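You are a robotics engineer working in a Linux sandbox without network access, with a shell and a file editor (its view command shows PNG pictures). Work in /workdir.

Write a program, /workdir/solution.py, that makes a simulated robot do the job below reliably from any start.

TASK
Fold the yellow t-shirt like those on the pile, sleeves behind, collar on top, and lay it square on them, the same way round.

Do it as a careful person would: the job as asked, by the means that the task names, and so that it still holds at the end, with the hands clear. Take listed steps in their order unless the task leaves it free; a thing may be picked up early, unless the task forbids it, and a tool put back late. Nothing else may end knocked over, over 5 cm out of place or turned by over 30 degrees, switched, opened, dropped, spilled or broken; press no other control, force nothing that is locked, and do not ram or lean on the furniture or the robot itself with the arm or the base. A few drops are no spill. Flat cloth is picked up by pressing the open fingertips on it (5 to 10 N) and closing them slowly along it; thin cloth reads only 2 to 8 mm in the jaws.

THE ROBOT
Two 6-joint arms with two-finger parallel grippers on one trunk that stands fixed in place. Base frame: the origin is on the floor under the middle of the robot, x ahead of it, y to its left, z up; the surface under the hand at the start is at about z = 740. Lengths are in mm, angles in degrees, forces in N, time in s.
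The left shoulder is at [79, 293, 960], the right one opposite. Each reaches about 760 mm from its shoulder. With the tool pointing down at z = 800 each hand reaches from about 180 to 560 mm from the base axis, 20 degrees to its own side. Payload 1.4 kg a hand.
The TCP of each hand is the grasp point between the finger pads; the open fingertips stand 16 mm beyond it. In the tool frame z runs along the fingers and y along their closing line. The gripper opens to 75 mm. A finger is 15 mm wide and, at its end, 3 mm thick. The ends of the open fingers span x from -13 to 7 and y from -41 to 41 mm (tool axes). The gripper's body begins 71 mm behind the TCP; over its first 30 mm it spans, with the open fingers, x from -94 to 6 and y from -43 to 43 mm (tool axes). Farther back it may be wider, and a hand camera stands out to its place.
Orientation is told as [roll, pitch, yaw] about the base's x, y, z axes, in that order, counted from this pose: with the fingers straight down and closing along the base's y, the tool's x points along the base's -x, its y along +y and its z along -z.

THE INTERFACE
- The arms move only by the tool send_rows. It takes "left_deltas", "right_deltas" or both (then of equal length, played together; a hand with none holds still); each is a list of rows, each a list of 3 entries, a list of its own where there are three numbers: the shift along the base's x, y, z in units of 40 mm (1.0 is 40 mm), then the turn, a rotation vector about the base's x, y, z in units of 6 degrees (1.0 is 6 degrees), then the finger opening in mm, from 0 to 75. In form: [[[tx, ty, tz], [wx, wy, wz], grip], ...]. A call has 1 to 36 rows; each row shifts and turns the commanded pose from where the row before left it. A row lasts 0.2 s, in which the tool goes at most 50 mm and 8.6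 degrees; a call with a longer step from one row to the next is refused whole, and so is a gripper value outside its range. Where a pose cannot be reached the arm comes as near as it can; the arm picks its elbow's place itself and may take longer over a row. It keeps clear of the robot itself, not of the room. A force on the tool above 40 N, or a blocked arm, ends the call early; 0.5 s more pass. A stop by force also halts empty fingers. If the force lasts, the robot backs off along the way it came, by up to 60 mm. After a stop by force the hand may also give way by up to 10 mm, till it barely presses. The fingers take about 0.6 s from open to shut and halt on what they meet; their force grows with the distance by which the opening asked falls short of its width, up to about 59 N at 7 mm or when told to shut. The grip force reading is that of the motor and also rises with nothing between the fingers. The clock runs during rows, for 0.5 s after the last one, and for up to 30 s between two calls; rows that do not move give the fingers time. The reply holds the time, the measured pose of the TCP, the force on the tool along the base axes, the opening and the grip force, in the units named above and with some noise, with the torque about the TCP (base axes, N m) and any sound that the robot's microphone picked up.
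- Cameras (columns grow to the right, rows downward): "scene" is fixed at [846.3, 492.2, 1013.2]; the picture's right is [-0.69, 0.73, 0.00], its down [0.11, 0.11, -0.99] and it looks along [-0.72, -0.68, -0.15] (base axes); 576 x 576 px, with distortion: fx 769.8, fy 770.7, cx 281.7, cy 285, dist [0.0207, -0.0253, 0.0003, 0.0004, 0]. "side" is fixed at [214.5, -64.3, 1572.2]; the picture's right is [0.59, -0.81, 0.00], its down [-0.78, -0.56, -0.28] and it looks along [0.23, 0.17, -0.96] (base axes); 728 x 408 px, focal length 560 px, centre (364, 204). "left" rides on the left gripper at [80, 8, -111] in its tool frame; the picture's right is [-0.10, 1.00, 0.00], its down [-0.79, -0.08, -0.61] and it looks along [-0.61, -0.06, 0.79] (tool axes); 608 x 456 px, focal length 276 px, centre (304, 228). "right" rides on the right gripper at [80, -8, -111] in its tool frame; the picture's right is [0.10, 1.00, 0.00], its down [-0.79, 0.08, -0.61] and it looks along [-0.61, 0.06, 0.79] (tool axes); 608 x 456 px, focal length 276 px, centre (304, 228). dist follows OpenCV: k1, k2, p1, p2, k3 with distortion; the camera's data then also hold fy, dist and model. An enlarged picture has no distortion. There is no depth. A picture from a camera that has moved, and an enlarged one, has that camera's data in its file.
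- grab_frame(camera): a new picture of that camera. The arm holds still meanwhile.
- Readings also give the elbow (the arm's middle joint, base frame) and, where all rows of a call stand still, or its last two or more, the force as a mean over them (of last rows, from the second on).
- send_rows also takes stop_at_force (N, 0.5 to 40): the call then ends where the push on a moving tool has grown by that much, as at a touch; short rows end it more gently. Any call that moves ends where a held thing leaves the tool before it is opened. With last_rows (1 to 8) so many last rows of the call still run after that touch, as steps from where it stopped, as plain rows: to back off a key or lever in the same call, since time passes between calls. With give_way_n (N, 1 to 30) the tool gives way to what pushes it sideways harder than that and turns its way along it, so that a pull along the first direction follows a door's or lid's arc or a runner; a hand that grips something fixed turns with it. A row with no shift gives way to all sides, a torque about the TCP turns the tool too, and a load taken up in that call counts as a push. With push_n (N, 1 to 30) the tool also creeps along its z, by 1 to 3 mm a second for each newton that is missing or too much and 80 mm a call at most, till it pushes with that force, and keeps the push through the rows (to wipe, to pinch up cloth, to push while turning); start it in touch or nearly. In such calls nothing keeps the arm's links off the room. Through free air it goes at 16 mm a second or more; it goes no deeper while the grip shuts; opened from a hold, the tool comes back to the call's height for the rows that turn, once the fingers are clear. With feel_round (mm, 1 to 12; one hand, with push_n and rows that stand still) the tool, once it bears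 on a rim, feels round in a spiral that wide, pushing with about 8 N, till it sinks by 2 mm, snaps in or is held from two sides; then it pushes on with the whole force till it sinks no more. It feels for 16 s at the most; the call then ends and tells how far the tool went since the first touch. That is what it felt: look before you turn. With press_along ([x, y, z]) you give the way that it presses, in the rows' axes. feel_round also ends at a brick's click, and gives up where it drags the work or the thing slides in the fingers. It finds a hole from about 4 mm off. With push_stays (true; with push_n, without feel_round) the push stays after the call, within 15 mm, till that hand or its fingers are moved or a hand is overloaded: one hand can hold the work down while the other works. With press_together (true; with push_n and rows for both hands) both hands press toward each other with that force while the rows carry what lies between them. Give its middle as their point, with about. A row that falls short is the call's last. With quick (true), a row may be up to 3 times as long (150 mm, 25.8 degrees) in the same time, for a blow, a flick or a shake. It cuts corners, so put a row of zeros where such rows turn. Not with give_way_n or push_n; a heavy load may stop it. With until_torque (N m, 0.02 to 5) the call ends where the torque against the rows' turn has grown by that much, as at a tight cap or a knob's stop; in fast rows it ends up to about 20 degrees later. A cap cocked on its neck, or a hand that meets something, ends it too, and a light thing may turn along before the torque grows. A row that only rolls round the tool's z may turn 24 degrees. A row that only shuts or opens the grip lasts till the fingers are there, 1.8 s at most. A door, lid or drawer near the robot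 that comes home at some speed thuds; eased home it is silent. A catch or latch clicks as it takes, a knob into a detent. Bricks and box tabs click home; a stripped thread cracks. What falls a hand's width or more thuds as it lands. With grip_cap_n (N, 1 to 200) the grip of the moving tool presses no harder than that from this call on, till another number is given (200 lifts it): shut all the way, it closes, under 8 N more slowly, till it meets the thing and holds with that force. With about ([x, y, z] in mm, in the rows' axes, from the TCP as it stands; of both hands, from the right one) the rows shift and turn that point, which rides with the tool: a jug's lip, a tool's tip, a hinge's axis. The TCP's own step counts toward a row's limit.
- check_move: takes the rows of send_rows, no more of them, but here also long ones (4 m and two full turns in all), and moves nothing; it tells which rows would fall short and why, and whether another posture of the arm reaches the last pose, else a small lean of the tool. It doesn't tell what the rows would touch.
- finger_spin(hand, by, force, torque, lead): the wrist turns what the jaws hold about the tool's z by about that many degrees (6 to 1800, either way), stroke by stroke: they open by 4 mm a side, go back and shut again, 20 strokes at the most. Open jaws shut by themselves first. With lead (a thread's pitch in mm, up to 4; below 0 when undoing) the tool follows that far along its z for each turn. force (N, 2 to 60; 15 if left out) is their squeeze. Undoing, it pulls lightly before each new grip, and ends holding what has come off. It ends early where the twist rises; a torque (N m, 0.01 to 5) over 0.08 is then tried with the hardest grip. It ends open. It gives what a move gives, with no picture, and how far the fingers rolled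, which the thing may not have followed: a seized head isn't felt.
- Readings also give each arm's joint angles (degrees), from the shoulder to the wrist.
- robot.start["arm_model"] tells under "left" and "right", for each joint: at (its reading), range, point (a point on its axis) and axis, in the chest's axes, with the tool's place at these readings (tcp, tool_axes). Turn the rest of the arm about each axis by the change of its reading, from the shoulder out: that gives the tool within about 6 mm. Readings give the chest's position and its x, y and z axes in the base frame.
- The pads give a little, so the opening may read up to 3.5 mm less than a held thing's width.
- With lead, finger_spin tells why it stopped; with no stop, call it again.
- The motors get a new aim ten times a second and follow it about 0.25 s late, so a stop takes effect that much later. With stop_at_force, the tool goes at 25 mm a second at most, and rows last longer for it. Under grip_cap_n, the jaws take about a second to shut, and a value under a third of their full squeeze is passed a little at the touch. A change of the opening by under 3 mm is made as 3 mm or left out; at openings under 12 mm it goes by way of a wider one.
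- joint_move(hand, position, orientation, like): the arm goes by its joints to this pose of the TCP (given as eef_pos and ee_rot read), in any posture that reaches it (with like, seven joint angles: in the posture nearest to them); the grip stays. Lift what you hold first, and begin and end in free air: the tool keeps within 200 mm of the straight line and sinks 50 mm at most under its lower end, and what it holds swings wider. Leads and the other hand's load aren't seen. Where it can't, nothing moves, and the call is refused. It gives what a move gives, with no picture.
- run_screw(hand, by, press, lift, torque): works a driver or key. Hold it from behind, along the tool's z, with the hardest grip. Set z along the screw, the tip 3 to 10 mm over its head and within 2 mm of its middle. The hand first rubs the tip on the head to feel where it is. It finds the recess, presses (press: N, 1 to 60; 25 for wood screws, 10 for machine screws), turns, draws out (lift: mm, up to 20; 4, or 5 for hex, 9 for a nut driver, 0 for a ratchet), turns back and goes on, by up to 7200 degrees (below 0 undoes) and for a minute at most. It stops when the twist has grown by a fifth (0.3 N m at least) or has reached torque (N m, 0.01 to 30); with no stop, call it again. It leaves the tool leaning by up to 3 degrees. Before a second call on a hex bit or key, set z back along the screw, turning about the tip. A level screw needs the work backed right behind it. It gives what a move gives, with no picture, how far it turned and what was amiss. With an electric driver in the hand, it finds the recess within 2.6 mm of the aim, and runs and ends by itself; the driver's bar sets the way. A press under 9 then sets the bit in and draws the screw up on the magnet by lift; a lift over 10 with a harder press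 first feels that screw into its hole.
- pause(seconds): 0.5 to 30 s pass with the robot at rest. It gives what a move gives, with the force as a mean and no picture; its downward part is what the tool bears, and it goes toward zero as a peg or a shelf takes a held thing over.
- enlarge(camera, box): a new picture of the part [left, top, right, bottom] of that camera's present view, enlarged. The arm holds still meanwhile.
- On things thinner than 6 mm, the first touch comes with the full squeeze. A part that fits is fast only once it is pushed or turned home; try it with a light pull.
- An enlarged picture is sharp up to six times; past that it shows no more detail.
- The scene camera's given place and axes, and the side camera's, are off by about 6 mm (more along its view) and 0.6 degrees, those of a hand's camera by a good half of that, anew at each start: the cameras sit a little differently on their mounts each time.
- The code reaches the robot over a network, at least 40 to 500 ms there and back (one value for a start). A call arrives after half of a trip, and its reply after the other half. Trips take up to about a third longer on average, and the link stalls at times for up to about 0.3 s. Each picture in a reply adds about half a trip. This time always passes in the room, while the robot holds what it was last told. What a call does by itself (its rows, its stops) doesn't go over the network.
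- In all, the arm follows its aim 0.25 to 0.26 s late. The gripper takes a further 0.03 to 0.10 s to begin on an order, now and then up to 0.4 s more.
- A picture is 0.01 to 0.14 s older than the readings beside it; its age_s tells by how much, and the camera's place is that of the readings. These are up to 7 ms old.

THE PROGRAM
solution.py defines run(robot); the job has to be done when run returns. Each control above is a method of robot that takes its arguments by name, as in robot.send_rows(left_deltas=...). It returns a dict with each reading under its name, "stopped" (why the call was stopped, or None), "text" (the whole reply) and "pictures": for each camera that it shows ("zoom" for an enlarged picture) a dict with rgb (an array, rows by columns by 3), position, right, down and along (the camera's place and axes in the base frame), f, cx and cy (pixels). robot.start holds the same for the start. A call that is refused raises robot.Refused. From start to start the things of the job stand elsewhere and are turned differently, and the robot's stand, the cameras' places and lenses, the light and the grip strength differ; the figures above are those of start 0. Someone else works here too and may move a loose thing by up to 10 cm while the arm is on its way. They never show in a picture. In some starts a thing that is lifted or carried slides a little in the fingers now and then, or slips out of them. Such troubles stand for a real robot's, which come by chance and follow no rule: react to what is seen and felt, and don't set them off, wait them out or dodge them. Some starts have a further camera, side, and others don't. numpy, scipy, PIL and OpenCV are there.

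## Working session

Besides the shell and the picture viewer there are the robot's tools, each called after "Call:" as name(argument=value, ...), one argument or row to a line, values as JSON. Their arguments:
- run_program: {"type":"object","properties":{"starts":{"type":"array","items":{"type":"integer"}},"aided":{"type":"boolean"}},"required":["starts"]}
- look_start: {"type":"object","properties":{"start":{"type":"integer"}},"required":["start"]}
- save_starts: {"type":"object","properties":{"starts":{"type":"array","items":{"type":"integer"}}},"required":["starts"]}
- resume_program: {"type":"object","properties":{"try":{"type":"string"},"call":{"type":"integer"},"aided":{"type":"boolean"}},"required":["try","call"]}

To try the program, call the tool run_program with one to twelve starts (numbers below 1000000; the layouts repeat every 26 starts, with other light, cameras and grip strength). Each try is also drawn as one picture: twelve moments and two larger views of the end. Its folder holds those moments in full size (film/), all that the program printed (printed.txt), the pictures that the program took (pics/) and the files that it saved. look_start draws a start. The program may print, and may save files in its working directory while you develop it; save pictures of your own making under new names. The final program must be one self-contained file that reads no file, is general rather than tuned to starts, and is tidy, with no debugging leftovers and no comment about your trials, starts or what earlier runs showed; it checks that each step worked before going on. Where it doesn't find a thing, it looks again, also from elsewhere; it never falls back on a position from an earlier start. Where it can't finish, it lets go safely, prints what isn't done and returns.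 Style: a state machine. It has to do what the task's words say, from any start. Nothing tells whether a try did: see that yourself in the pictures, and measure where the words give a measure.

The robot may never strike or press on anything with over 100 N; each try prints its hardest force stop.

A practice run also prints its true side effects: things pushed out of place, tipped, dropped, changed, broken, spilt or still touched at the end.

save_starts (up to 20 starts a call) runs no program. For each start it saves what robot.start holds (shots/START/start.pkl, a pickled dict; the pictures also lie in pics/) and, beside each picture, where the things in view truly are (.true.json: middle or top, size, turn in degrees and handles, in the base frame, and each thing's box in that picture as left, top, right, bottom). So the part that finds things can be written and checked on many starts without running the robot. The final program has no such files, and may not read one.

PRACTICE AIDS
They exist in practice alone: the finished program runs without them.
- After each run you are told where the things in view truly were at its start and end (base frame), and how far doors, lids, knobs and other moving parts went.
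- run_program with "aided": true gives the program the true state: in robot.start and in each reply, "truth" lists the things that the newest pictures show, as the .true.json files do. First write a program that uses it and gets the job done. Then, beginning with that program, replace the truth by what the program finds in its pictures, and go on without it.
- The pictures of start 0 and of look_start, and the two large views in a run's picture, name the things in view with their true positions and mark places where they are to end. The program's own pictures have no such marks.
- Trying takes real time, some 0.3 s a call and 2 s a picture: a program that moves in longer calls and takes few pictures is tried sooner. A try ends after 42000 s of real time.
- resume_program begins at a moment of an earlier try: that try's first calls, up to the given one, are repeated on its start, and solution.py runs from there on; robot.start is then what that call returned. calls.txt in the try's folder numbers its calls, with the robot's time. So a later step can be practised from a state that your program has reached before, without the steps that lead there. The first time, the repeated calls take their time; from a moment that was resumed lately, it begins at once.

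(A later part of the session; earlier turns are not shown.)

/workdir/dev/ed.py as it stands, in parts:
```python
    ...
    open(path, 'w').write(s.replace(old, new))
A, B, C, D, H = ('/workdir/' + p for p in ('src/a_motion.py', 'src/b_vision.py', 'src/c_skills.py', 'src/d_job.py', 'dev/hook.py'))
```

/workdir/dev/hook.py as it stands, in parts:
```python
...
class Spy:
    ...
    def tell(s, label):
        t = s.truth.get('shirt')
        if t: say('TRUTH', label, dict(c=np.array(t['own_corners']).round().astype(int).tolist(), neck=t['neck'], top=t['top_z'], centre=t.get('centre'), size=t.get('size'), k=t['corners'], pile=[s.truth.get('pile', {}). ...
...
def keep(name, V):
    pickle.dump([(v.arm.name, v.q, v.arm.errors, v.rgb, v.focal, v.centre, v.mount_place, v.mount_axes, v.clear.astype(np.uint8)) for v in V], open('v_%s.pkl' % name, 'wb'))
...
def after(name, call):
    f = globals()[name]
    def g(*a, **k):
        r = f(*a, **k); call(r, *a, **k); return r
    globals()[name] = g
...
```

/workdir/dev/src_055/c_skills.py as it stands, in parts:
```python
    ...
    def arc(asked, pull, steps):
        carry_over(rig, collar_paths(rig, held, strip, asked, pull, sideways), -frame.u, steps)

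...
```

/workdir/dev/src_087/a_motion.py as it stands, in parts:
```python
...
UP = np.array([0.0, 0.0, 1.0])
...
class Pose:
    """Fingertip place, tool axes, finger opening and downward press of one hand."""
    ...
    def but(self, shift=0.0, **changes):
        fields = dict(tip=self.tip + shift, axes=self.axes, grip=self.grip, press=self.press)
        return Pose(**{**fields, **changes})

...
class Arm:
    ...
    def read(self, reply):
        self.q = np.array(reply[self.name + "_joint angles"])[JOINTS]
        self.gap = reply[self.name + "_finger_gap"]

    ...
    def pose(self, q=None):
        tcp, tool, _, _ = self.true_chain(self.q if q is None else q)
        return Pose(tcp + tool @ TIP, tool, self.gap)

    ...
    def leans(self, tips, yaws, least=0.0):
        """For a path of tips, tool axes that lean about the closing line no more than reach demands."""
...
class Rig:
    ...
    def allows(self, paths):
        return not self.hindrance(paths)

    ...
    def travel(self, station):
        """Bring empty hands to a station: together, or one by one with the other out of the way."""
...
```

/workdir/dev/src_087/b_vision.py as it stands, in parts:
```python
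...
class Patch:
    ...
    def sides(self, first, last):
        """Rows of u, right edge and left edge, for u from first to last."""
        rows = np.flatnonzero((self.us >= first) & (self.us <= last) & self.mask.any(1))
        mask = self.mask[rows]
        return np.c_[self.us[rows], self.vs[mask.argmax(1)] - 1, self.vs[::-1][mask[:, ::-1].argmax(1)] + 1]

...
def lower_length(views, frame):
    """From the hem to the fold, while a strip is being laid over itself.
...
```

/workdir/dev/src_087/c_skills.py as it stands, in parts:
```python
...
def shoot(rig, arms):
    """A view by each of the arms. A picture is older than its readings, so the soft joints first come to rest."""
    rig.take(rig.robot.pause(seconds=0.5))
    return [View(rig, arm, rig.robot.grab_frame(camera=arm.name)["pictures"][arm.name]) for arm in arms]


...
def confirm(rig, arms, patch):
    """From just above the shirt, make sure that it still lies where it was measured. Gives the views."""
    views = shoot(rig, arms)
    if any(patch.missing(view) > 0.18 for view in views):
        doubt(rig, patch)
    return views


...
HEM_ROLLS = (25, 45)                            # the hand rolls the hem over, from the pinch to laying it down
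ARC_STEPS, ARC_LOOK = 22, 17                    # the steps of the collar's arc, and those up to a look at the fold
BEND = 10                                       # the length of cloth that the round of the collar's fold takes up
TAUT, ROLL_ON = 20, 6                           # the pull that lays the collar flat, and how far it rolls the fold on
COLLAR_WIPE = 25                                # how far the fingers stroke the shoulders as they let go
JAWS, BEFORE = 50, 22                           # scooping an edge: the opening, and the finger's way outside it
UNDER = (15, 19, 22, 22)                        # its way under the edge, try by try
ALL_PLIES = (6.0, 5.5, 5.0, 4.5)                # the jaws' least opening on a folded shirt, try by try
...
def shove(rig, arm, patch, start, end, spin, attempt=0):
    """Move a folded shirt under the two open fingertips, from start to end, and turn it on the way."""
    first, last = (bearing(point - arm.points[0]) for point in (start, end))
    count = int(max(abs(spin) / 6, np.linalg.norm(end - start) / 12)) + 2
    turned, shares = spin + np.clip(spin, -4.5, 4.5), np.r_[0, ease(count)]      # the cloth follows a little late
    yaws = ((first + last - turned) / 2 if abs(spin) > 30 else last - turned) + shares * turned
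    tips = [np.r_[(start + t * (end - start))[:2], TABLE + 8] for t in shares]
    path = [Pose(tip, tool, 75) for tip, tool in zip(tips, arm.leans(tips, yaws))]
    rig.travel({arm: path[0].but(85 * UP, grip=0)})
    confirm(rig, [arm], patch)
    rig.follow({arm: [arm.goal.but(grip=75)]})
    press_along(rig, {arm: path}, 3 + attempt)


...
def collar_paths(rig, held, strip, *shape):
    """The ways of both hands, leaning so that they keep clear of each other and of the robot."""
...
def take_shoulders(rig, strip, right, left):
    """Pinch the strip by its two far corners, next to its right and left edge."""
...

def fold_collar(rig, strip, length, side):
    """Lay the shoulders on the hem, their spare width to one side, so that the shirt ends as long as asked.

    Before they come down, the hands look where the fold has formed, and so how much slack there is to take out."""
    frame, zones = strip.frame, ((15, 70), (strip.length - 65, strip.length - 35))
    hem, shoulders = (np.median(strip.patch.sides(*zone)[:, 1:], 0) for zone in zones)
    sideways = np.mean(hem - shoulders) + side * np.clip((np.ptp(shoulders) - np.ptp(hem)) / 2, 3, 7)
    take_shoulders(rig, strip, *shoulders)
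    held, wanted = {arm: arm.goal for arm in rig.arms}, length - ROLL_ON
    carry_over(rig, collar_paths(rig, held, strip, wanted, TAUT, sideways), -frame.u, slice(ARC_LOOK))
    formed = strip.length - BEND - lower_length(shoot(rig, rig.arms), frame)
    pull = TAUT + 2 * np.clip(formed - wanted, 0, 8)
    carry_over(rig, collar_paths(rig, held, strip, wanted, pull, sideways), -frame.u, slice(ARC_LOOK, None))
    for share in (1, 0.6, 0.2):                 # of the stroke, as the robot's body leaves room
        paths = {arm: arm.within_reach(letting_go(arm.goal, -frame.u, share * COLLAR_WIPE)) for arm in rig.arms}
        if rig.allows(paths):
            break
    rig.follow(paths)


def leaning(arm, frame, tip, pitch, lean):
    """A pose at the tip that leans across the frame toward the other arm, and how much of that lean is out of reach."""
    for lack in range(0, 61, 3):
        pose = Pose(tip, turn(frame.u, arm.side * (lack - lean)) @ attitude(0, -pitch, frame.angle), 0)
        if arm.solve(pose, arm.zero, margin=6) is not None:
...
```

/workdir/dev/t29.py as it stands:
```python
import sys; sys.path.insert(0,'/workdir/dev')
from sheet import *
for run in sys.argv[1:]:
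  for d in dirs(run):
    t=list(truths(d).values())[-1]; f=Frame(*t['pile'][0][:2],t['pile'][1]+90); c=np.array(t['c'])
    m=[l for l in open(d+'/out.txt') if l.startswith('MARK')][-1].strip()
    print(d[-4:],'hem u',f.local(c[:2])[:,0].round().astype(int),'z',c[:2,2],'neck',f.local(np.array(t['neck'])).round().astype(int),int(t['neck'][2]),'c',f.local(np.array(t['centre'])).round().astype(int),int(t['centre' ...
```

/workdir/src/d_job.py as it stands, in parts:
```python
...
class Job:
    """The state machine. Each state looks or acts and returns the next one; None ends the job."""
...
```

View /workdir/dev/v.jpg

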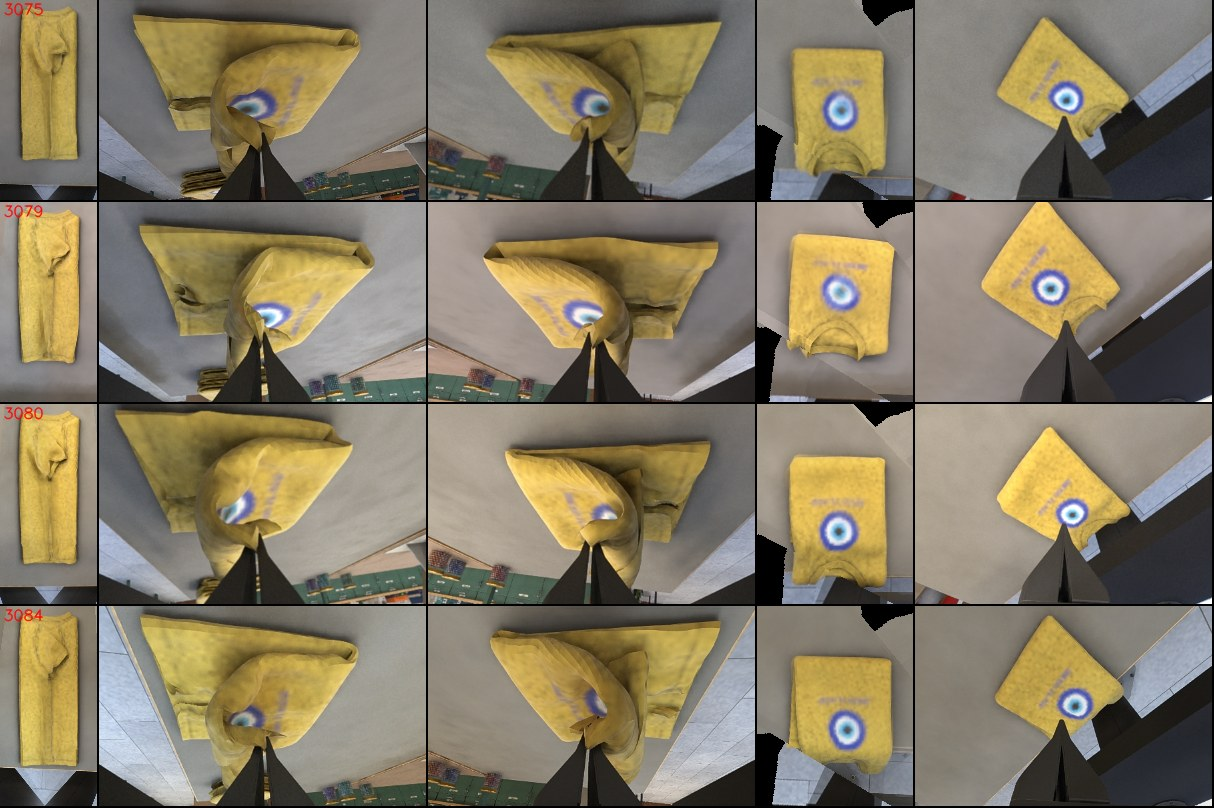

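```bash
cd /workdir && cat dev/x_resume.py; echo ----; cat dev/v10.py; echo ----; cat dev/sum.sh; echo ----; cat dev/rep.sh; echo ---; cat dev/sheet.py | head -60; ls runs | cut -c1-3 | sort | uniq -c | tail -15; nproc; df -h . | tail -1
```

```text
def resumed(robot, run, views):
    spy = Spy(robot); n = int(run.split('start')[1])
    if 'arm_model' not in robot.start:
        st = pickle.load(open('/workdir/shots/%d/start.pkl' % (n % 26), 'rb')); spy.start = {**st, **robot.start}; say('model from shots')
    rig = Rig(spy)
    for name, q, err, *_ in pickle.load(open('/workdir/runs/%s/v_%s.pkl' % (run, views), 'rb')): getattr(rig, name).errors = err
    if type(robot).__name__ != 'Dry':
        for a in rig.arms: rig.resume(a)
    return rig

def see(rig, name, c, angle=0):
    V = look(rig, *[mirrored(rig, (x, 125, 935), -90, -18, np.clip(c[1], -60, 60)) for x in (c[0] - 35, c[0] + 35)])
    f = Frame(c[0], c[1], 0); picture(name, V, f, ((-150, 150), (-150, 150)), 740); tell(rig, name); keep(name, V)
    cv2.imwrite(name + '_raw.jpg', np.concatenate([V[0].rgb[:230, 130:480][::-1, ::-1, ::-1], V[1].rgb[:230, 130:480][::-1, ::-1, ::-1]], 0))
    if type(rig.robot.r).__name__ == 'Dry': return np.r_[c[:2], 740], 0, 216, 198
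    pa = Patch(V, f, (0, 0), 752, ((-200, 200), (-200, 200))); iu, iv = np.nonzero(pa.mask)
    (cu, cv_), (a, b), ang = cv2.minAreaRect(np.c_[pa.us[iu], pa.vs[iv]].astype(np.float32))
    while wrap(ang - angle) > 45: ang -= 90; a, b = b, a
    while wrap(ang - angle) < -45: ang += 90; a, b = b, a
    c = f.point(cu, cv_); say('SEE', name, c, round(ang, 1), round(a), round(b), 'fill', round(pa.mask.sum() * 4 / a / b, 2))
    return c, ang, a, b

def twirl(rig, arm, c, to, angle, force, z=748, grip=75):
    b = bearing((c + to) / 2 - arm.points[0]); n = int(max(abs(angle) / 6, np.linalg.norm(to - c) / 12)) + 2
    path = [Pose(np.r_[(c + t * (to - c))[:2], z], attitude(0, 0, b + (t - .5) * angle), grip, force) for t in np.r_[0, ease(n)]]
    path = arm.within_reach(path)
    rig.travel({arm: arm.within_reach([path[0].but(70 * UP, press=0)])[0], rig.other(arm): rig.rest(rig.other(arm))})
    rig.go({arm: path[0].but(45 * UP, press=0)})
    touch(rig, {arm: path[0].but(press=0)}, force); dz = arm.goal.tip[2] - z; say('touch z', arm.goal.tip[2])
    rig.follow({arm: [p.but(dz * UP) for p in path[1:]]})
    rig.carry({arm: [arm.goal.but(k * UP, press=0) for k in (0, 8, 25, 50)]})

def scoop_pose(rig, arm, edge, inward, g, lean, pitch=0):
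    d = heading(inward); b = bearing(edge - arm.points[0]); yaw = b + wrap(2 * (inward - 90 - b)) / 2
    for lean in range(lean, -1, -5):
      for pitch in range(pitch, 45, 10):
        axes = turn(np.cross(UP, d), -lean) @ attitude(0, -pitch, yaw); c = turn(np.cross(UP, d), -lean) @ d
        pose = Pose(edge - 12 * d + 2 * UP + c * g / 2, axes, g)
        if all(arm.solve(p, arm.zero) is not None for p in (pose.but(50 * UP), pose.but(35 * d))) and rig.allows({arm: [pose.but(60 * UP), pose.but(-5 * UP, press=4), pose.but(35 * d - 5 * UP, press=4)]}):
            say('scoop', arm.name, lean, pitch); return pose, lean, pitch, yaw
      pitch = 0
    raise Trouble('no scoop')

def scoop(rig, poses, d, under, clear=2.5):
    rig.go({a: p.but(22 * UP) for a, p in poses.items()}); rig.settle(poses)
    rig.follow({a: [p.but(h * UP) for h in (18, 13, 9, 5, 2, -1, -4, -6)] for a, p in poses.items()})
    say('touch dz', [round(a.pose().tip[2] - p.tip[2], 1) for a, p in poses.items()])
    rig.follow({a: [a.goal.but((a.pose().tip[2] + clear - a.goal.tip[2]) * UP)] * 2 for a in poses})
    say('raised dz', [round(a.pose().tip[2] - p.tip[2], 1) for a, p in poses.items()])
    rig.go({a: a.goal.but(d * (12 + under)) for a in poses}, speed=6)
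    say('slid dz', [round(a.pose().tip[2] - p.tip[2], 1) for a, p in poses.items()])
    rig.follow({a: [a.goal.but(grip=(1 - t) * a.goal.grip, press=0) for t in np.arange(1, 7) / 6] for a in poses}); say('PINCH scoop', [a.gap for a in poses])

def unhand(rig, arms, d, wipe=0):
    """d: horizontal direction away from the cloth"""
    paths = {}
    for a in arms:
        c = closing_line(a.goal, -d + UP)
        p = [a.goal.but(c * k / 2 * (0, 0, 1), grip=k) for k in (14, 22, 30)]
        p += [p[-1].but((d + .15 * UP) * k) for k in (8, 18, 30, 45)]
        paths[a] = p + [p[-1].but(k * UP) for k in (15, 40)]
    rig.carry(paths)

def drag_up(rig, c, ang, W, q, P):
    R = rig.right; p = Frame(c[0], c[1], ang); edge = p.point(0, -W / 2)
    rig.travel({rig.left: rig.rest(rig.left), R: rig.rest(R)})
    pose, lean, pitch, yaw = scoop_pose(rig, R, edge, ang + 90, 55, P['lean'])
    rig.travel({R: pose.but(70 * UP)}); scoop(rig, {R: pose}, p.v, P['under']); snap(rig, 'right', 'k0')
    def at(tip, h, lean): return Pose(tip, turn(heading(h), lean) @ attitude(0, -pitch, h), 0)
    depth = -p.local(R.goal.tip)[1]; say('grip at', depth)
    start = R.goal.tip.copy(); high = P['high']
    over = q.point(108, 94, high); lift = start + 0.45 * (over - start); lift[2] = high - 15
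    rig.carry(rig.route({R: at(lift, (ang + q.angle) / 2, lean)}, {R: at(over, q.angle, lean)}, speed=18)); snap(rig, 'scene', 'k1'); snap(rig, 'right', 'k1r')
    rig.carry(rig.route({R: at(q.point(108, 10, high - P['drop']), q.angle, lean)}, speed=14)); snap(rig, 'scene', 'k2'); snap(rig, 'right', 'k2r')
    rig.carry(rig.route({R: at(q.point(108, -depth, 818), q.angle, lean)}, speed=14)); snap(rig, 'right', 'k3r')
    unhand(rig, [R], -q.v)

def see_pile(rig, name, q):
    V = pile_views(rig, q.point(114, 0), 825, q.angle); keep(name, V)
    picture(name, V, q, ((-35, 265), (-150, 150)), 802, [q.point(np.array([0, 0, 229, 229]), np.array([-94, 94, 94, -94]))]); tell(rig, name)
    cv2.imwrite(name + '_raw.jpg', np.concatenate([V[0].rgb[:230, 130:480][::-1, ::-1, ::-1], V[2].rgb[:230, 130:480][::-1, ::-1, ::-1]], 0))

def pitch_flip(rig, c, ang, L, W, P):
    f = Frame(*(c - L / 2 * heading(ang))[:2], ang); v = 62; g = 45
    def axes(a, roll): return turn(f.v, -roll) @ attitude(0, -27, f.angle - a.side * 90)
    for roll in range(35, -1, -5):
        cl = turn(f.v, -roll) @ f.u
        poses = {a: Pose(f.point(-12, a.side * v, TABLE + 5) + cl * g / 2, axes(a, roll), g) for a in rig.arms}
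        if rig.allows({a: [p.but(50 * UP), p.but(-4 * UP, press=4), p.but(30 * f.u - 4 * UP, press=4)] for a, p in poses.items()}): break
    say('flip roll', roll)
    rig.travel({a: p.but(55 * UP) for a, p in poses.items()}); scoop(rig, poses, f.u, 15)
    def station(u, z, roll): return {a: Pose(f.point(u, a.side * v, z), axes(a, roll), 0) for a in rig.arms}
    rig.carry(rig.route(station(25, 830, roll / 2), station(0, 975, 0), speed=22)); snap(rig, 'scene', 'p1')
    rig.carry(rig.route(station(70, 935, -10), station(205, 760, -25), speed=20)); snap(rig, 'right', 'p2')
    unhand(rig, rig.arms, f.u)

def roll_flip(rig, c, ang, W, P):
    A = rig.left; p = Frame(c[0], c[1], ang); edge = p.point(0, W / 2)
    rig.travel({rig.left: rig.rest(rig.left), rig.right: rig.rest(rig.right)})
    pose, lean, pitch, yaw = scoop_pose(rig, A, edge, ang - 90, 55, P['lean'])
    rig.travel({A: pose.but(70 * UP)}); scoop(rig, {A: pose}, -p.v, P['under'])
    def at(v, z, lean): return {A: Pose(p.point(0, v, z), turn(p.u, -lean) @ attitude(0, -pitch, yaw), 0)}
    H = 743 + P['H']; v0 = p.local(A.goal.tip)[1]
    rig.carry(rig.route(at(v0 + 15, 743 + P['H'] * .6, lean / 2), at(v0 + 30, H, 0), speed=18)); snap(rig, 'scene', 'r1')
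    rig.carry(rig.route(at(v0 - 70, H - 15, -15), speed=18)); snap(rig, 'scene', 'r2')
    rig.carry(rig.route(at(v0 - 170, 758, -30), speed=18)); snap(rig, 'scene', 'r3')
    unhand(rig, [A], -p.v)
    return p.point(0, v0 - 170 + v0)

Q625 = Frame(*(np.array([297, -368, 0]) - 114.5 * heading(-9))[:2], -9)
def guarded(f):
    def run(robot):
        try: f(robot)
        except Exception as e:
            import traceback; say(traceback.format_exc()); print('TROUBLE', str(e)[:150])
    return run

def collar_fold(rig, f, W, P):
    g = P['g']; up = P['up']; poses, yaws, leans = {}, {}, {}
    for a in rig.arms:
        inward = f.angle - a.side * P['ang']
        poses[a], yaws[a], leans[a] = edge_pose(a, f.point(up, a.side * (W / 2 + 5), CLOTH), inward, g, 2.5, 0)
    say('leans', leans.values())
    rig.travel({a: a.within_reach([p.but(50 * UP)])[0] for a, p in poses.items()})
    touch(rig, poses, 6); shut(rig, {a: -a.side * f.v for a in poses}); say('PINCH collar', rig.left.gap, rig.right.gap)
    snap(rig, 'right', 'c0')
    T = ease(20); paths = {}
    for a in poses:
        u0, v0 = f.local(a.goal.tip); z0 = a.goal.tip[2]; r = (u0 - P['end']) / 2; paths[a] = []
        for t in T:
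            x = np.pi * t; tip = f.point(u0 - r + r * np.cos(x), v0 + a.side * P['spread'] * np.sin(min(x * 2, np.pi / 2)), z0 + P['h'] * np.sin(x) ** P['pw'] + P['zend'] * t)
            paths[a].append(Pose(tip, attitude(0, -(leans[a] + t * (P['lend'] - leans[a])), yaws[a] + t * (f.angle - a.side * P['yend'] - yaws[a])), 0))
        paths[a] = a.within_reach(paths[a])
    say('allowed', rig.allows(paths))
    rig.follow({a: p[:10] for a, p in paths.items()}); snap(rig, 'scene', 'c1')
    rig.follow({a: p[10:] for a, p in paths.items()}); snap(rig, 'scene', 'c2'); say('GAPS', rig.left.gap, rig.right.gap)
    rig.carry({a: [a.goal.but(grip=k) for k in (12, 20, 26)] + [a.goal.but(-k * f.u + k * .1 * UP, grip=26) for k in np.linspace(.2, 1, 5) * P['wipe']] + [a.goal.but(-P['wipe'] * f.u + k * UP, grip=26) for k in (15, 35, 60)] for a in poses})
    return f.point(105, 0)

def spin2(rig, c, to, start, angle, holds, force=4):
    """two shut hands press at holds (local to c/start) and turn about c"""
    n = int(abs(angle) / 5) + 2; paths = {}
    for a, h in holds.items():
        tips = [Frame(*(c + t * (to - c))[:2], start + t * angle).point(*(np.array(h) * (1 + .02 * min(1, 6 * t))), 746) for t in np.r_[0, ease(n)]]
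        paths[a] = a.within_reach([Pose(p, attitude(0, -25, -a.side * 75), 0, force) for p in tips])
    say('spin allowed', rig.allows({a: [p[0].but(60 * UP)] + p for a, p in paths.items()}))
    rig.travel({a: a.within_reach([p[0].but(60 * UP, press=0)])[0] for a, p in paths.items()})
    touch(rig, {a: p[0].but(press=0) for a, p in paths.items()}, force)
    rig.follow({a: [x.but((a.goal.tip[2] - 746) * UP) for x in p[1:]] for a, p in paths.items()})
    rig.carry({a: [a.goal.but(k * UP, press=0) for k in (0, 8, 25, 50)] for a in rig.arms})

def collar_over(rig, f, L, P):
    """f: frame at the collar tips, u toward the hem"""
    g = P['hg']; v = P['v']; lean = 27; roll = P['hroll']
    def axes(a, roll): return turn(f.v, -roll) @ attitude(0, -lean, f.angle - a.side * 90)
    c = turn(f.v, -roll) @ f.u
    poses = {a: Pose(f.point(P['edge'] - 6, a.side * v, TABLE + 2) + c * g / 2, axes(a, roll + 2), g) for a in rig.arms}
    rig.travel({a: p.but(50 * UP) for a, p in poses.items()})
    if roll > 10: scoop(rig, poses, f.u, 12, 1.0)
    else: touch(rig, poses, 7); shut(rig, {a: f.u for a in poses})
    say('PINCH half', rig.left.gap, rig.right.gap); z0 = np.mean([a.goal.tip[2] for a in poses]); snap(rig, 'right', 'c0')
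    def station(u, z, roll, dv=0): return {a: Pose(f.point(u, a.side * (v + 2) + dv, z), axes(a, roll), 0) for a in rig.arms}
    H = P['H']; u0 = P['x0'] - f.origin[0]
    rig.go(station(25, 800, roll / 2), station(u0, 743 + H, 0), speed=22)
    h0 = H - 45; u1 = u0 + 100
    rig.go(station(u1, 743 + h0, -10), speed=22)
    V = [shoot(rig, a) for a in rig.arms]; keep('f2', V); tell(rig, 'lifted'); snap(rig, 'scene', 'c1')
    hem = f.local(np.array(shirt_truth(rig)['own_corners'])[:2].mean(0))
    if type(rig.robot.r).__name__ == 'Dry': hem = np.array([258, 0])
    end = hem[0] + P['over']; path = {a: [] for a in rig.arms}; ze = z0 + P['hz']
    for t in ease(12):
        u = u1 + (end - u1) * np.sin(t * np.pi / 2) ** 1.15; z = ze + (743 + h0 - ze) * max(0, np.cos(t * np.pi / 2)) ** 1.15
        for a, p in station(u, z, -10 + t * (P['rend'] + 10), hem[1] * t).items(): path[a].append(p)
    path = {a: a.within_reach(x) for a, x in path.items()}; say('half allowed', rig.allows(path))
    rig.follow(path); snap(rig, 'scene', 'c2'); say('GAPS', rig.left.gap, rig.right.gap)
    rig.carry({a: letting_go(a.goal, f.u, P['fwipe']) for a in rig.arms})
    return f.point(hem[0] - 105, hem[1])

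def collar_fold2(rig, f, tips, P):
    """tips: u of the collar tips, v of the neck"""
    g = P['g']; poses, yaws, leans = {}, {}, {}
    for a in rig.arms:
        inward = f.angle - a.side * P['ang']; outer = f.point(tips[0] - P['back'], tips[1] + a.side * P['v'], CLOTH) - 5 * heading(inward)
        poses[a], yaws[a], leans[a] = edge_pose(a, outer, inward, g, 2.5, 0)
    say('leans', leans.values(), yaws.values())
    rig.travel({a: a.within_reach([p.but(45 * UP)])[0] for a, p in poses.items()})
    touch(rig, poses, 6); shut(rig, {a: -f.u for a in poses}); say('PINCH collar', rig.left.gap, rig.right.gap)
    snap(rig, 'right', 'c0')
    T = ease(20); paths = {}
    for a in poses:
        u0, v0 = f.local(a.goal.tip); z0 = a.goal.tip[2]; r = (u0 - P['end']) / 2; paths[a] = []
        for t in T:
            x = np.pi * t; tip = f.point(u0 - r + r * np.cos(x), v0 - t * tips[1] + a.side * P['spread'] * np.sin(min(x * 2, np.pi / 2)), z0 + P['h'] * np.sin(x) ** P['pw'] + P['zend'] * t)
            paths[a].append(Pose(tip, turn(f.v, -P['rend'] * t) @ attitude(0, -(leans[a] + t * (P['lend'] - leans[a])), yaws[a] + t * (f.angle - a.side * P['yend'] - yaws[a])), 0))
        paths[a] = a.within_reach(paths[a])
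    say('allowed', rig.allows(paths))
    rig.follow({a: p[:10] for a, p in paths.items()}); snap(rig, 'scene', 'c1')
    rig.follow({a: p[10:] for a, p in paths.items()}); snap(rig, 'scene', 'c2'); snap(rig, 'right', 'c3'); say('GAPS', rig.left.gap, rig.right.gap)
    rig.carry({a: letting_go(a.goal, -f.u, P['wipe']) for a in poses})
    return f.point(105, 0)

def end_flip(rig, c, ang, L, P):
    f = Frame(*(c - L / 2 * heading(ang))[:2], ang); v = P['v']; g = P['g']
    def axes(a, roll): return turn(f.v, -roll) @ attitude(0, -27, f.angle - a.side * 90)
    for roll in range(P['roll'], -1, -5):
        cl = turn(f.v, -roll) @ f.u
        poses = {a: Pose(f.point(-10, a.side * v, TABLE + 3) + cl * g / 2, axes(a, roll), g) for a in rig.arms}
        if rig.allows({a: [p.but(50 * UP), p.but(-4 * UP, press=4), p.but(30 * f.u - 4 * UP, press=4)] for a, p in poses.items()}): break
    say('flip roll', roll)
    rig.travel({a: p.but(55 * UP) for a, p in poses.items()}); scoop(rig, poses, f.u, P['under'], P['clear']); snap(rig, 'right', 'c0')
    def station(u, z, roll): return {a: Pose(f.point(u, a.side * (v + 2), z), axes(a, roll), 0) for a in rig.arms}
    rig.carry(rig.route(station(40, 830, roll / 2), station(10, 950, 0), speed=20)); snap(rig, 'scene', 'c1')
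    rig.carry(rig.route(station(90, 905, -10), station(200, 768, -25), speed=18)); snap(rig, 'scene', 'c2'); snap(rig, 'right', 'c3')
    unhand(rig, rig.arms, f.u)
    return f.point(115, 0)
----

import itertools
def edge_shots(job, label):
    rig, arm, s = job.rig, job.arm, job.rig.robot
    F = Frame(*job.pile.middle()[:2], job.pile.frame.angle); V = s.V[0]
    out = []
    for name, (u, v) in (('near', (0, 95)), ('far', (0, -95)), ('collar', (112, 0)), ('fold', (-112, 0))):
        pose = None
        for back, tilt, yaw, z in itertools.product((0, 40, 80, 130), (20, 10, 28, 0, -10) if v else (0, 10, -10, 20, -20, 30), (-90, 90), (1040, 1000)):
            right = heading(F.angle + yaw + 90) * np.sign(V.mount_axes[1, 0])
            t = np.radians(tilt if v else 0)
            along = -UP * np.cos(t) + heading(F.angle + yaw) * np.sin(t) * np.sign(V.mount_place[0])
            C = turn(F.v, 0 if v else -tilt) @ np.array([right, np.cross(along, right), along]).T
            tool = C @ (from_rotvec(arm.errors[6:9]) @ V.mount_axes).T
            cam = F.point(u - back, v, z)
            p = Pose(cam - tool @ (V.mount_place - TIP), Rotation.from_matrix(tool).as_matrix(), 0)
            if p.tip[2] > 880 and arm.solve(p, arm.zero, margin=6) is not None: pose = p; break
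        if pose is None: say('EDGE none', name); continue
        try: rig.travel({arm: pose})
        except Trouble as e: say('EDGE', name, e); continue
        r = s.grab_frame(camera=arm.name); w = View(rig, arm, r['pictures'][arm.name])
        out.append((name, w.place, w.axes, w.focal, w.centre, r.get('truth'), w.rgb))
    pickle.dump((F.origin, F.angle, out), open('edges_%s.pkl' % label, 'wb'))
_finish = Job.finish
def finish(job):
    edge_shots(job, 'end'); return _finish(job)
Job.finish = finish
----
#!/bin/bash
cd /workdir; for d in $(ls -d runs/$1_* | sort -t t -k3 -n); do f=$d/out.txt
echo "${d#*start} P$(grep PINCH $f | tr -d "a-zA-Z'(),[]\n" | tr -s ' ') S$(grep STRIP $f | tail -1 | grep -o '] [-0-9.]* L.*like [-0-9.]*') K$(grep PACKAGE $f | tail -1 | grep -o ' L.*') g$(grep SCOOP $f | cut -d' ' -f2 | tr '\n' ' ')$(grep NOTE $f | grep -o '\[.*' | sed 's/\.[0-9]//g') $(grep OVERH $f | tail -1 | sed 's/\.[0-9]//g; s/OVERHANG/O/')"
[ -n "$2" ] && { grep 'REP package' $f | tail -1 | cut -c12-; grep 'REP final' $f | tail -1 | cut -c10-; } | tr -d ',' | sed 's/\[\[/[/g; s/\]\]/]/g'; done
----
#!/bin/bash
cd /workdir; for d in runs/$1_*; do f=$d/out.txt; echo "${d#*start} $(grep LOWER $f | cut -c7-9 | tr '\n' ' ')$(grep COLLAR $f | tail -1 | sed 's/COLLAR/C/') S$(grep STRIP $f | tail -1 | grep -o 'L [0-9]*' | cut -c3-) K$(grep PACKAGE $f | sed -n '1p;$p' | grep -o 'L.*W [0-9]*' | tr -d 'LW\n' | tr -s ' ') g$(grep SCOOP $f | cut -d' ' -f2 | tr '\n' ' ')$(grep OVERH $f | tail -1 | sed 's/\.[0-9]//g; s/OVERHANG /O/')"; done > /tmp/a.txt
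python3 dev/t29.py $1 | sed 's/size None.*//; s/ z \[[0-9 ]*\]//' | cut -c5- | tr -s ' ' | paste /tmp/a.txt - | tr '\t' ' '
python3 dev/fin.py $1 check_package:0; cp dev/v.jpg dev/v2.jpg;  python3 dev/fin.py $1 inspect:-1; python3 -c "
import cv2,numpy as np
cv2.imwrite('/workdir/dev/v.jpg',cv2.resize(np.vstack([cv2.imread('/workdir/dev/v2.jpg'),cv2.imread('/workdir/dev/v.jpg')]),None,fx=.9,fy=.9,interpolation=cv2.INTER_AREA))"
---
"""contact sheet: sheet.py RUN kind[,kind] [starts...] ; one column per start, one row per picked look"""
import sys,re,ast; sys.path.insert(0,'/workdir/dev')
from lib import *
exec(open('/workdir/dev/relief.py').read())
def truths(d):
    out={}
    for l in open(d+'/out.txt'):
        if l.startswith('TRUTH') and not l.startswith('TRUTH trace'): out[l.split()[1]]=ast.literal_eval(l[l.index('{'):])
    return out
def top(V,f,span,z,cell=1.25,power=12,one=None):
    us=np.arange(span[0][1],span[0][0],-cell); vs=np.arange(span[1][1],span[1][0],-cell)
    P=f.point(*np.meshgrid(us,vs,indexing='ij'),z); im=0; tot=0
    for v in (V if one is None else [V[one]]):
        px,o=v.project(P),P-v.place
        w=(sample(v.clear,px)>.99)*(o@v.axes[:,2]>30)*(o[...,2]**2/(o**2).sum(-1))**power
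        im=im+w[...,None]*sample(v.rgb,px); tot=tot+w
    return np.ascontiguousarray((im/np.maximum(tot,1e-30)[...,None]).astype(np.uint8)[...,::-1])
def label(im,t): cv2.putText(im,t,(3,14),0,0.5,(0,0,255),1,cv2.LINE_AA); return im
def grid(rows):
    h=[max(i.shape[0] for i in r) for r in rows]; W=max(sum(i.shape[1]+2 for i in r) for r in rows); out=np.zeros((sum(h)+2*len(h),W,3),np.uint8); y=0
    for r,hh in zip(rows,h):
        x=0
        for i in r: out[y:y+i.shape[0],x:x+i.shape[1]]=i; x+=i.shape[1]+2
        y+=hh+2
    return out
def dirs(run,starts=()): return sorted([d for d in glob.glob('/workdir/runs/%s_*'%run) if not starts or d.split('start')[1] in starts],key=lambda d:int(d.split('start')[1]))
def looks(d,kind): return sorted(glob.glob(d+'/v_??_%s.pkl'%kind))
if __name__=='__main__':
    rows=[]
    for spec in sys.argv[2].split(','):
        kind,i=spec.split(':'); row=[]
        for d in dirs(sys.argv[1],sys.argv[3:]):
            L=looks(d,kind)
            try: p=L[int(i)]
            except IndexError: continue
            rig,V=load_views(p); n=d.split('start')[1]
            if kind in('check_side','check_strip','check_flat'):
                x0=250 if kind!='check_strip' else 205
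                t=truths(d).get(os.path.basename(p)[2:-4]); y=t['neck'][1] if t else 10
                im=top(V,Frame(x0,y/2+5,0),((0,500),(-135,135)),748,1.9)
            else:
                t=truths(d)[os.path.basename(p)[2:-4]]; c=np.array(t['centre'] if kind!='inspect' else t['pile'][0]); z=765 if kind!='inspect' else 825
                a=0 if kind!='inspect' else t['pile'][1]+90
                im=top(V,Frame(*c[:2],a),((-150,150),(-140,140)),z,1.6)
            row.append(label(im,n+' '+os.path.basename(p)[2:4]))
        rows.append(row)
    cv2.imwrite('/workdir/dev/v.jpg',grid(rows),[cv2.IMWRITE_JPEG_QUALITY,88])
      1 072
      1 073
      1 074
      1 075
     12 076
     12 078
     12 080
     12 081
      1 083
      1 084
      1 085
      1 086
      1 087
     12 088
     12 090
2
/dev/vda        252G   15G   67G  18% /
```

```bash
cd /workdir && python3 - <<'EOF'
import re
p='src/c_skills.py'; s=open(p).read()
old=s[s.index('    path = [Pose(tip, tool, 75) for tip, tool in zip(tips, arm.leans(tips, yaws))]'):s.index('    confirm(rig, [arm], patch)')]
new='''    for ahead in np.sign(spin) * np.arange(0, 41, 10):     # near the robot, the camera has to begin farther round
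        path = [Pose(tip, tool, 75) for tip, tool in zip(tips, arm.leans(tips, yaws + ahead))]
        rig.travel({arm: path[0].but(85 * UP, grip=0)})
        if rig.allows({arm: [pose.but((-8, 0, -4), press=4 + attempt) for pose in path[:1] + path]}):
            break
'''
s=s.replace(old,new)
old=s[s.index('def fold_collar('):s.index('    for share in (1, 0.6, 0.2):')]
new='''def fold_collar(rig, strip, length, side):
    """Lay the shoulders on the hem, their spare width to one side, so that the shirt ends as long as asked.

    Before they come down, the hands look where the fold has formed, and so how much slack there is to take out.
    If it has rolled too far, they go back and come again on a smaller arc."""
    def roll(smaller, pull, *steps):
        carry_over(rig, collar_paths(rig, held, strip, wanted - smaller, pull, sideways), -frame.u, slice(*steps))

    def excess():
        return strip.length - BEND - lower_length(shoot(rig, rig.arms), frame) - wanted
    frame, zones = strip.frame, ((15, 70), (strip.length - 65, strip.length - 35))
    hem, shoulders = (np.median(strip.patch.sides(*zone)[:, 1:], 0) for zone in zones)
    sideways = np.mean(hem - shoulders) + side * np.clip((np.ptp(shoulders) - np.ptp(hem)) / 2, 3, 7)
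    take_shoulders(rig, strip, *shoulders)
    held, wanted = {arm: arm.goal for arm in rig.arms}, length - ROLL_ON
    roll(0, TAUT, ARC_LOOK)
    smaller, too_far = 0, excess()
    if too_far > 8:
        smaller = min(too_far + 4, 25)
        roll(0, TAUT, ARC_LOOK - 2, ARC_BACK, -1)
        roll(smaller, TAUT, ARC_BACK, ARC_LOOK)
        too_far = excess()
    roll(smaller, TAUT + 2 * np.clip(smaller + too_far, 0, smaller + 8), ARC_LOOK, None)
'''
s=s.replace(old,new)
s=s.replace('''ARC_STEPS, ARC_LOOK = 22, 17                    # the steps of the collar's arc, and those up to a look at the fold
''','''ARC_STEPS, ARC_LOOK = 22, 17                    # the steps of the collar's arc, and those up to a look at the fold
ARC_BACK = 5                                    # the step at which the strip has unrolled again
''')
s=s.replace("UNDER = (15, 19, 22, 22) ","UNDER = (18, 21, 24, 24) ")
open(p,'w').write(s)
EOF
cat > dev/w1.py <<'EOF'

_letting = letting_go
_carry_over = carry_over
def carry_over(rig, paths, toward, steps=slice(None)):
    _carry_over(rig, paths, toward, steps); s = rig.robot
    if s.state == 'fold_collar' and (steps.stop is None or steps.step):
        V = shoot(rig, rig.arms); keep('arc%d' % len(glob.glob('v_arc*')), V); s.tell('trace')
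after('lower_length', lambda r, V, f: SPY[0].tell('trace'))
SPY = []
_init = Job.__init__
def init(job, robot): SPY.append(robot); _init(job, robot)
Job.__init__ = init
EOF
dev/build.sh dev/w1.py
```

```text
(no output)
```

Call:
run_program(
  starts=[3080,3084,3063,3075],
  aided=true,
)

```text
start 3080: the program ran to its end; ended at 328 s after 291 calls; force stops 0; side effects: none; picture: runs/092_start3080/film.png
truly, at the start (base frame, mm): yellow t-shirt middle [498.0, -28.0, 742.0], its own corners (two of the hem, then the upper outer ends) [[225.0, -112.0, 742.0], [331.0, 203.0, 742.0], [687.0, 175.0, 743.0], [527.0, -304.0, 743.0]], the middle of its top edge [690.0, -92.0, 742.0], 100% lying open; folded yellow t-shirt middle [357.0, -497.0, 792.0], turned -101.0 degrees; folded yellow t-shirt middle [358.0, -511.0, 771.0], turned -100.0 degrees; folded yellow t-shirt middle [365.0, -505.0, 750.0], turned -102.0 degrees
truly, at the end (base frame, mm): yellow t-shirt middle [343.0, -508.0, 816.0], its own corners (two of the hem, then the upper outer ends) [[421.0, -504.0, 812.0], [399.0, -563.0, 814.0], [357.0, -469.0, 812.0], [374.0, -573.0, 829.0]], the middle of its top edge [455.0, -535.0, 804.0], 27% lying open; folded yellow t-shirt middle [357.0, -497.0, 792.0], turned -101.0 degrees; folded yellow t-shirt middle [358.0, -511.0, 771.0], turned -100.0 degrees; folded yellow t-shirt middle [365.0, -505.0, 750.0], turned -102.0 degrees
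The shirt lies folded on the pile.

start 3084: the program ran to its end; ended at 361 s after 310 calls; force stops 0; side effects: none; picture: runs/092_start3084/film.png
truly, at the start (base frame, mm): yellow t-shirt middle [520.0, 83.0, 742.0], its own corners (two of the hem, then the upper outer ends) [[281.0, -73.0, 742.0], [297.0, 260.0, 742.0], [646.0, 329.0, 743.0], [623.0, -175.0, 743.0]], the middle of its top edge [723.0, 73.0, 742.0], 100% lying open; folded yellow t-shirt middle [421.0, -392.0, 792.0], turned -121.0 degrees; folded yellow t-shirt middle [418.0, -396.0, 771.0], turned -120.0 degrees; folded yellow t-shirt middle [426.0, -394.0, 750.0], turned -122.0 degrees
truly, at the end (base frame, mm): yellow t-shirt middle [411.0, -391.0, 817.0], its own corners (two of the hem, then the upper outer ends) [[481.0, -413.0, 814.0], [457.0, -448.0, 816.0], [461.0, -376.0, 811.0], [408.0, -448.0, 819.0]], the middle of its top edge [494.0, -441.0, 804.0], 26% lying open; folded yellow t-shirt middle [421.0, -393.0, 792.0], turned -121.0 degrees; folded yellow t-shirt middle [418.0, -396.0, 771.0], turned -120.0 degrees; folded yellow t-shirt middle [426.0, -394.0, 750.0], turned -122.0 degrees
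The shirt lies folded on the pile.

start 3063: the program ran to its end; ended at 378 s after 323 calls; force stops 0; side effects: none; picture: runs/092_start3063/film.png
truly, at the start (base frame, mm): yellow t-shirt middle [533.0, -136.0, 742.0], its own corners (two of the hem, then the upper outer ends) [[299.0, -299.0, 742.0], [305.0, 34.0, 742.0], [651.0, 114.0, 742.0], [644.0, -390.0, 743.0]], the middle of its top edge [736.0, -140.0, 742.0], 100% lying open; folded yellow t-shirt middle [405.0, -557.0, 792.0], turned -96.0 degrees; folded yellow t-shirt middle [408.0, -568.0, 771.0], turned -95.0 degrees; folded yellow t-shirt middle [414.0, -564.0, 750.0], turned -98.0 degrees
truly, at the end (base frame, mm): yellow t-shirt middle [390.0, -555.0, 815.0], its own corners (two of the hem, then the upper outer ends) [[467.0, -544.0, 814.0], [449.0, -590.0, 812.0], [431.0, -598.0, 811.0], [411.0, -523.0, 812.0]], the middle of its top edge [498.0, -561.0, 804.0], 28% lying open; folded yellow t-shirt middle [405.0, -557.0, 792.0], turned -96.0 degrees; folded yellow t-shirt middle [408.0, -568.0, 771.0], turned -95.0 degrees; folded yellow t-shirt middle [414.0, -564.0, 750.0], turned -98.0 degrees
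The shirt lies folded on the pile.

start 3075: the program ran to its end; ended at 461 s after 320 calls; force stops 0; side effects: none; picture: runs/092_start3075/film.png
truly, at the start (base frame, mm): yellow t-shirt middle [489.0, -36.0, 742.0], its own corners (two of the hem, then the upper outer ends) [[241.0, -177.0, 742.0], [276.0, 154.0, 742.0], [630.0, 203.0, 743.0], [577.0, -299.0, 743.0]], the middle of its top edge [691.0, -57.0, 742.0], 100% lying open; folded yellow t-shirt middle [344.0, -413.0, 792.0], turned -75.0 degrees; folded yellow t-shirt middle [351.0, -417.0, 771.0], turned -74.0 degrees; folded yellow t-shirt middle [355.0, -407.0, 750.0], turned -77.0 degrees
truly, at the end (base frame, mm): yellow t-shirt middle [337.0, -424.0, 816.0], its own corners (two of the hem, then the upper outer ends) [[407.0, -383.0, 811.0], [410.0, -428.0, 814.0], [311.0, -393.0, 811.0], [373.0, -462.0, 825.0]], the middle of its top edge [447.0, -385.0, 804.0], 27% lying open; folded yellow t-shirt middle [344.0, -413.0, 792.0], turned -75.0 degrees; folded yellow t-shirt middle [351.0, -417.0, 771.0], turned -74.0 degrees; folded yellow t-shirt middle [355.0, -407.0, 750.0], turned -77.0 degrees
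The shirt lies folded on the pile.
```

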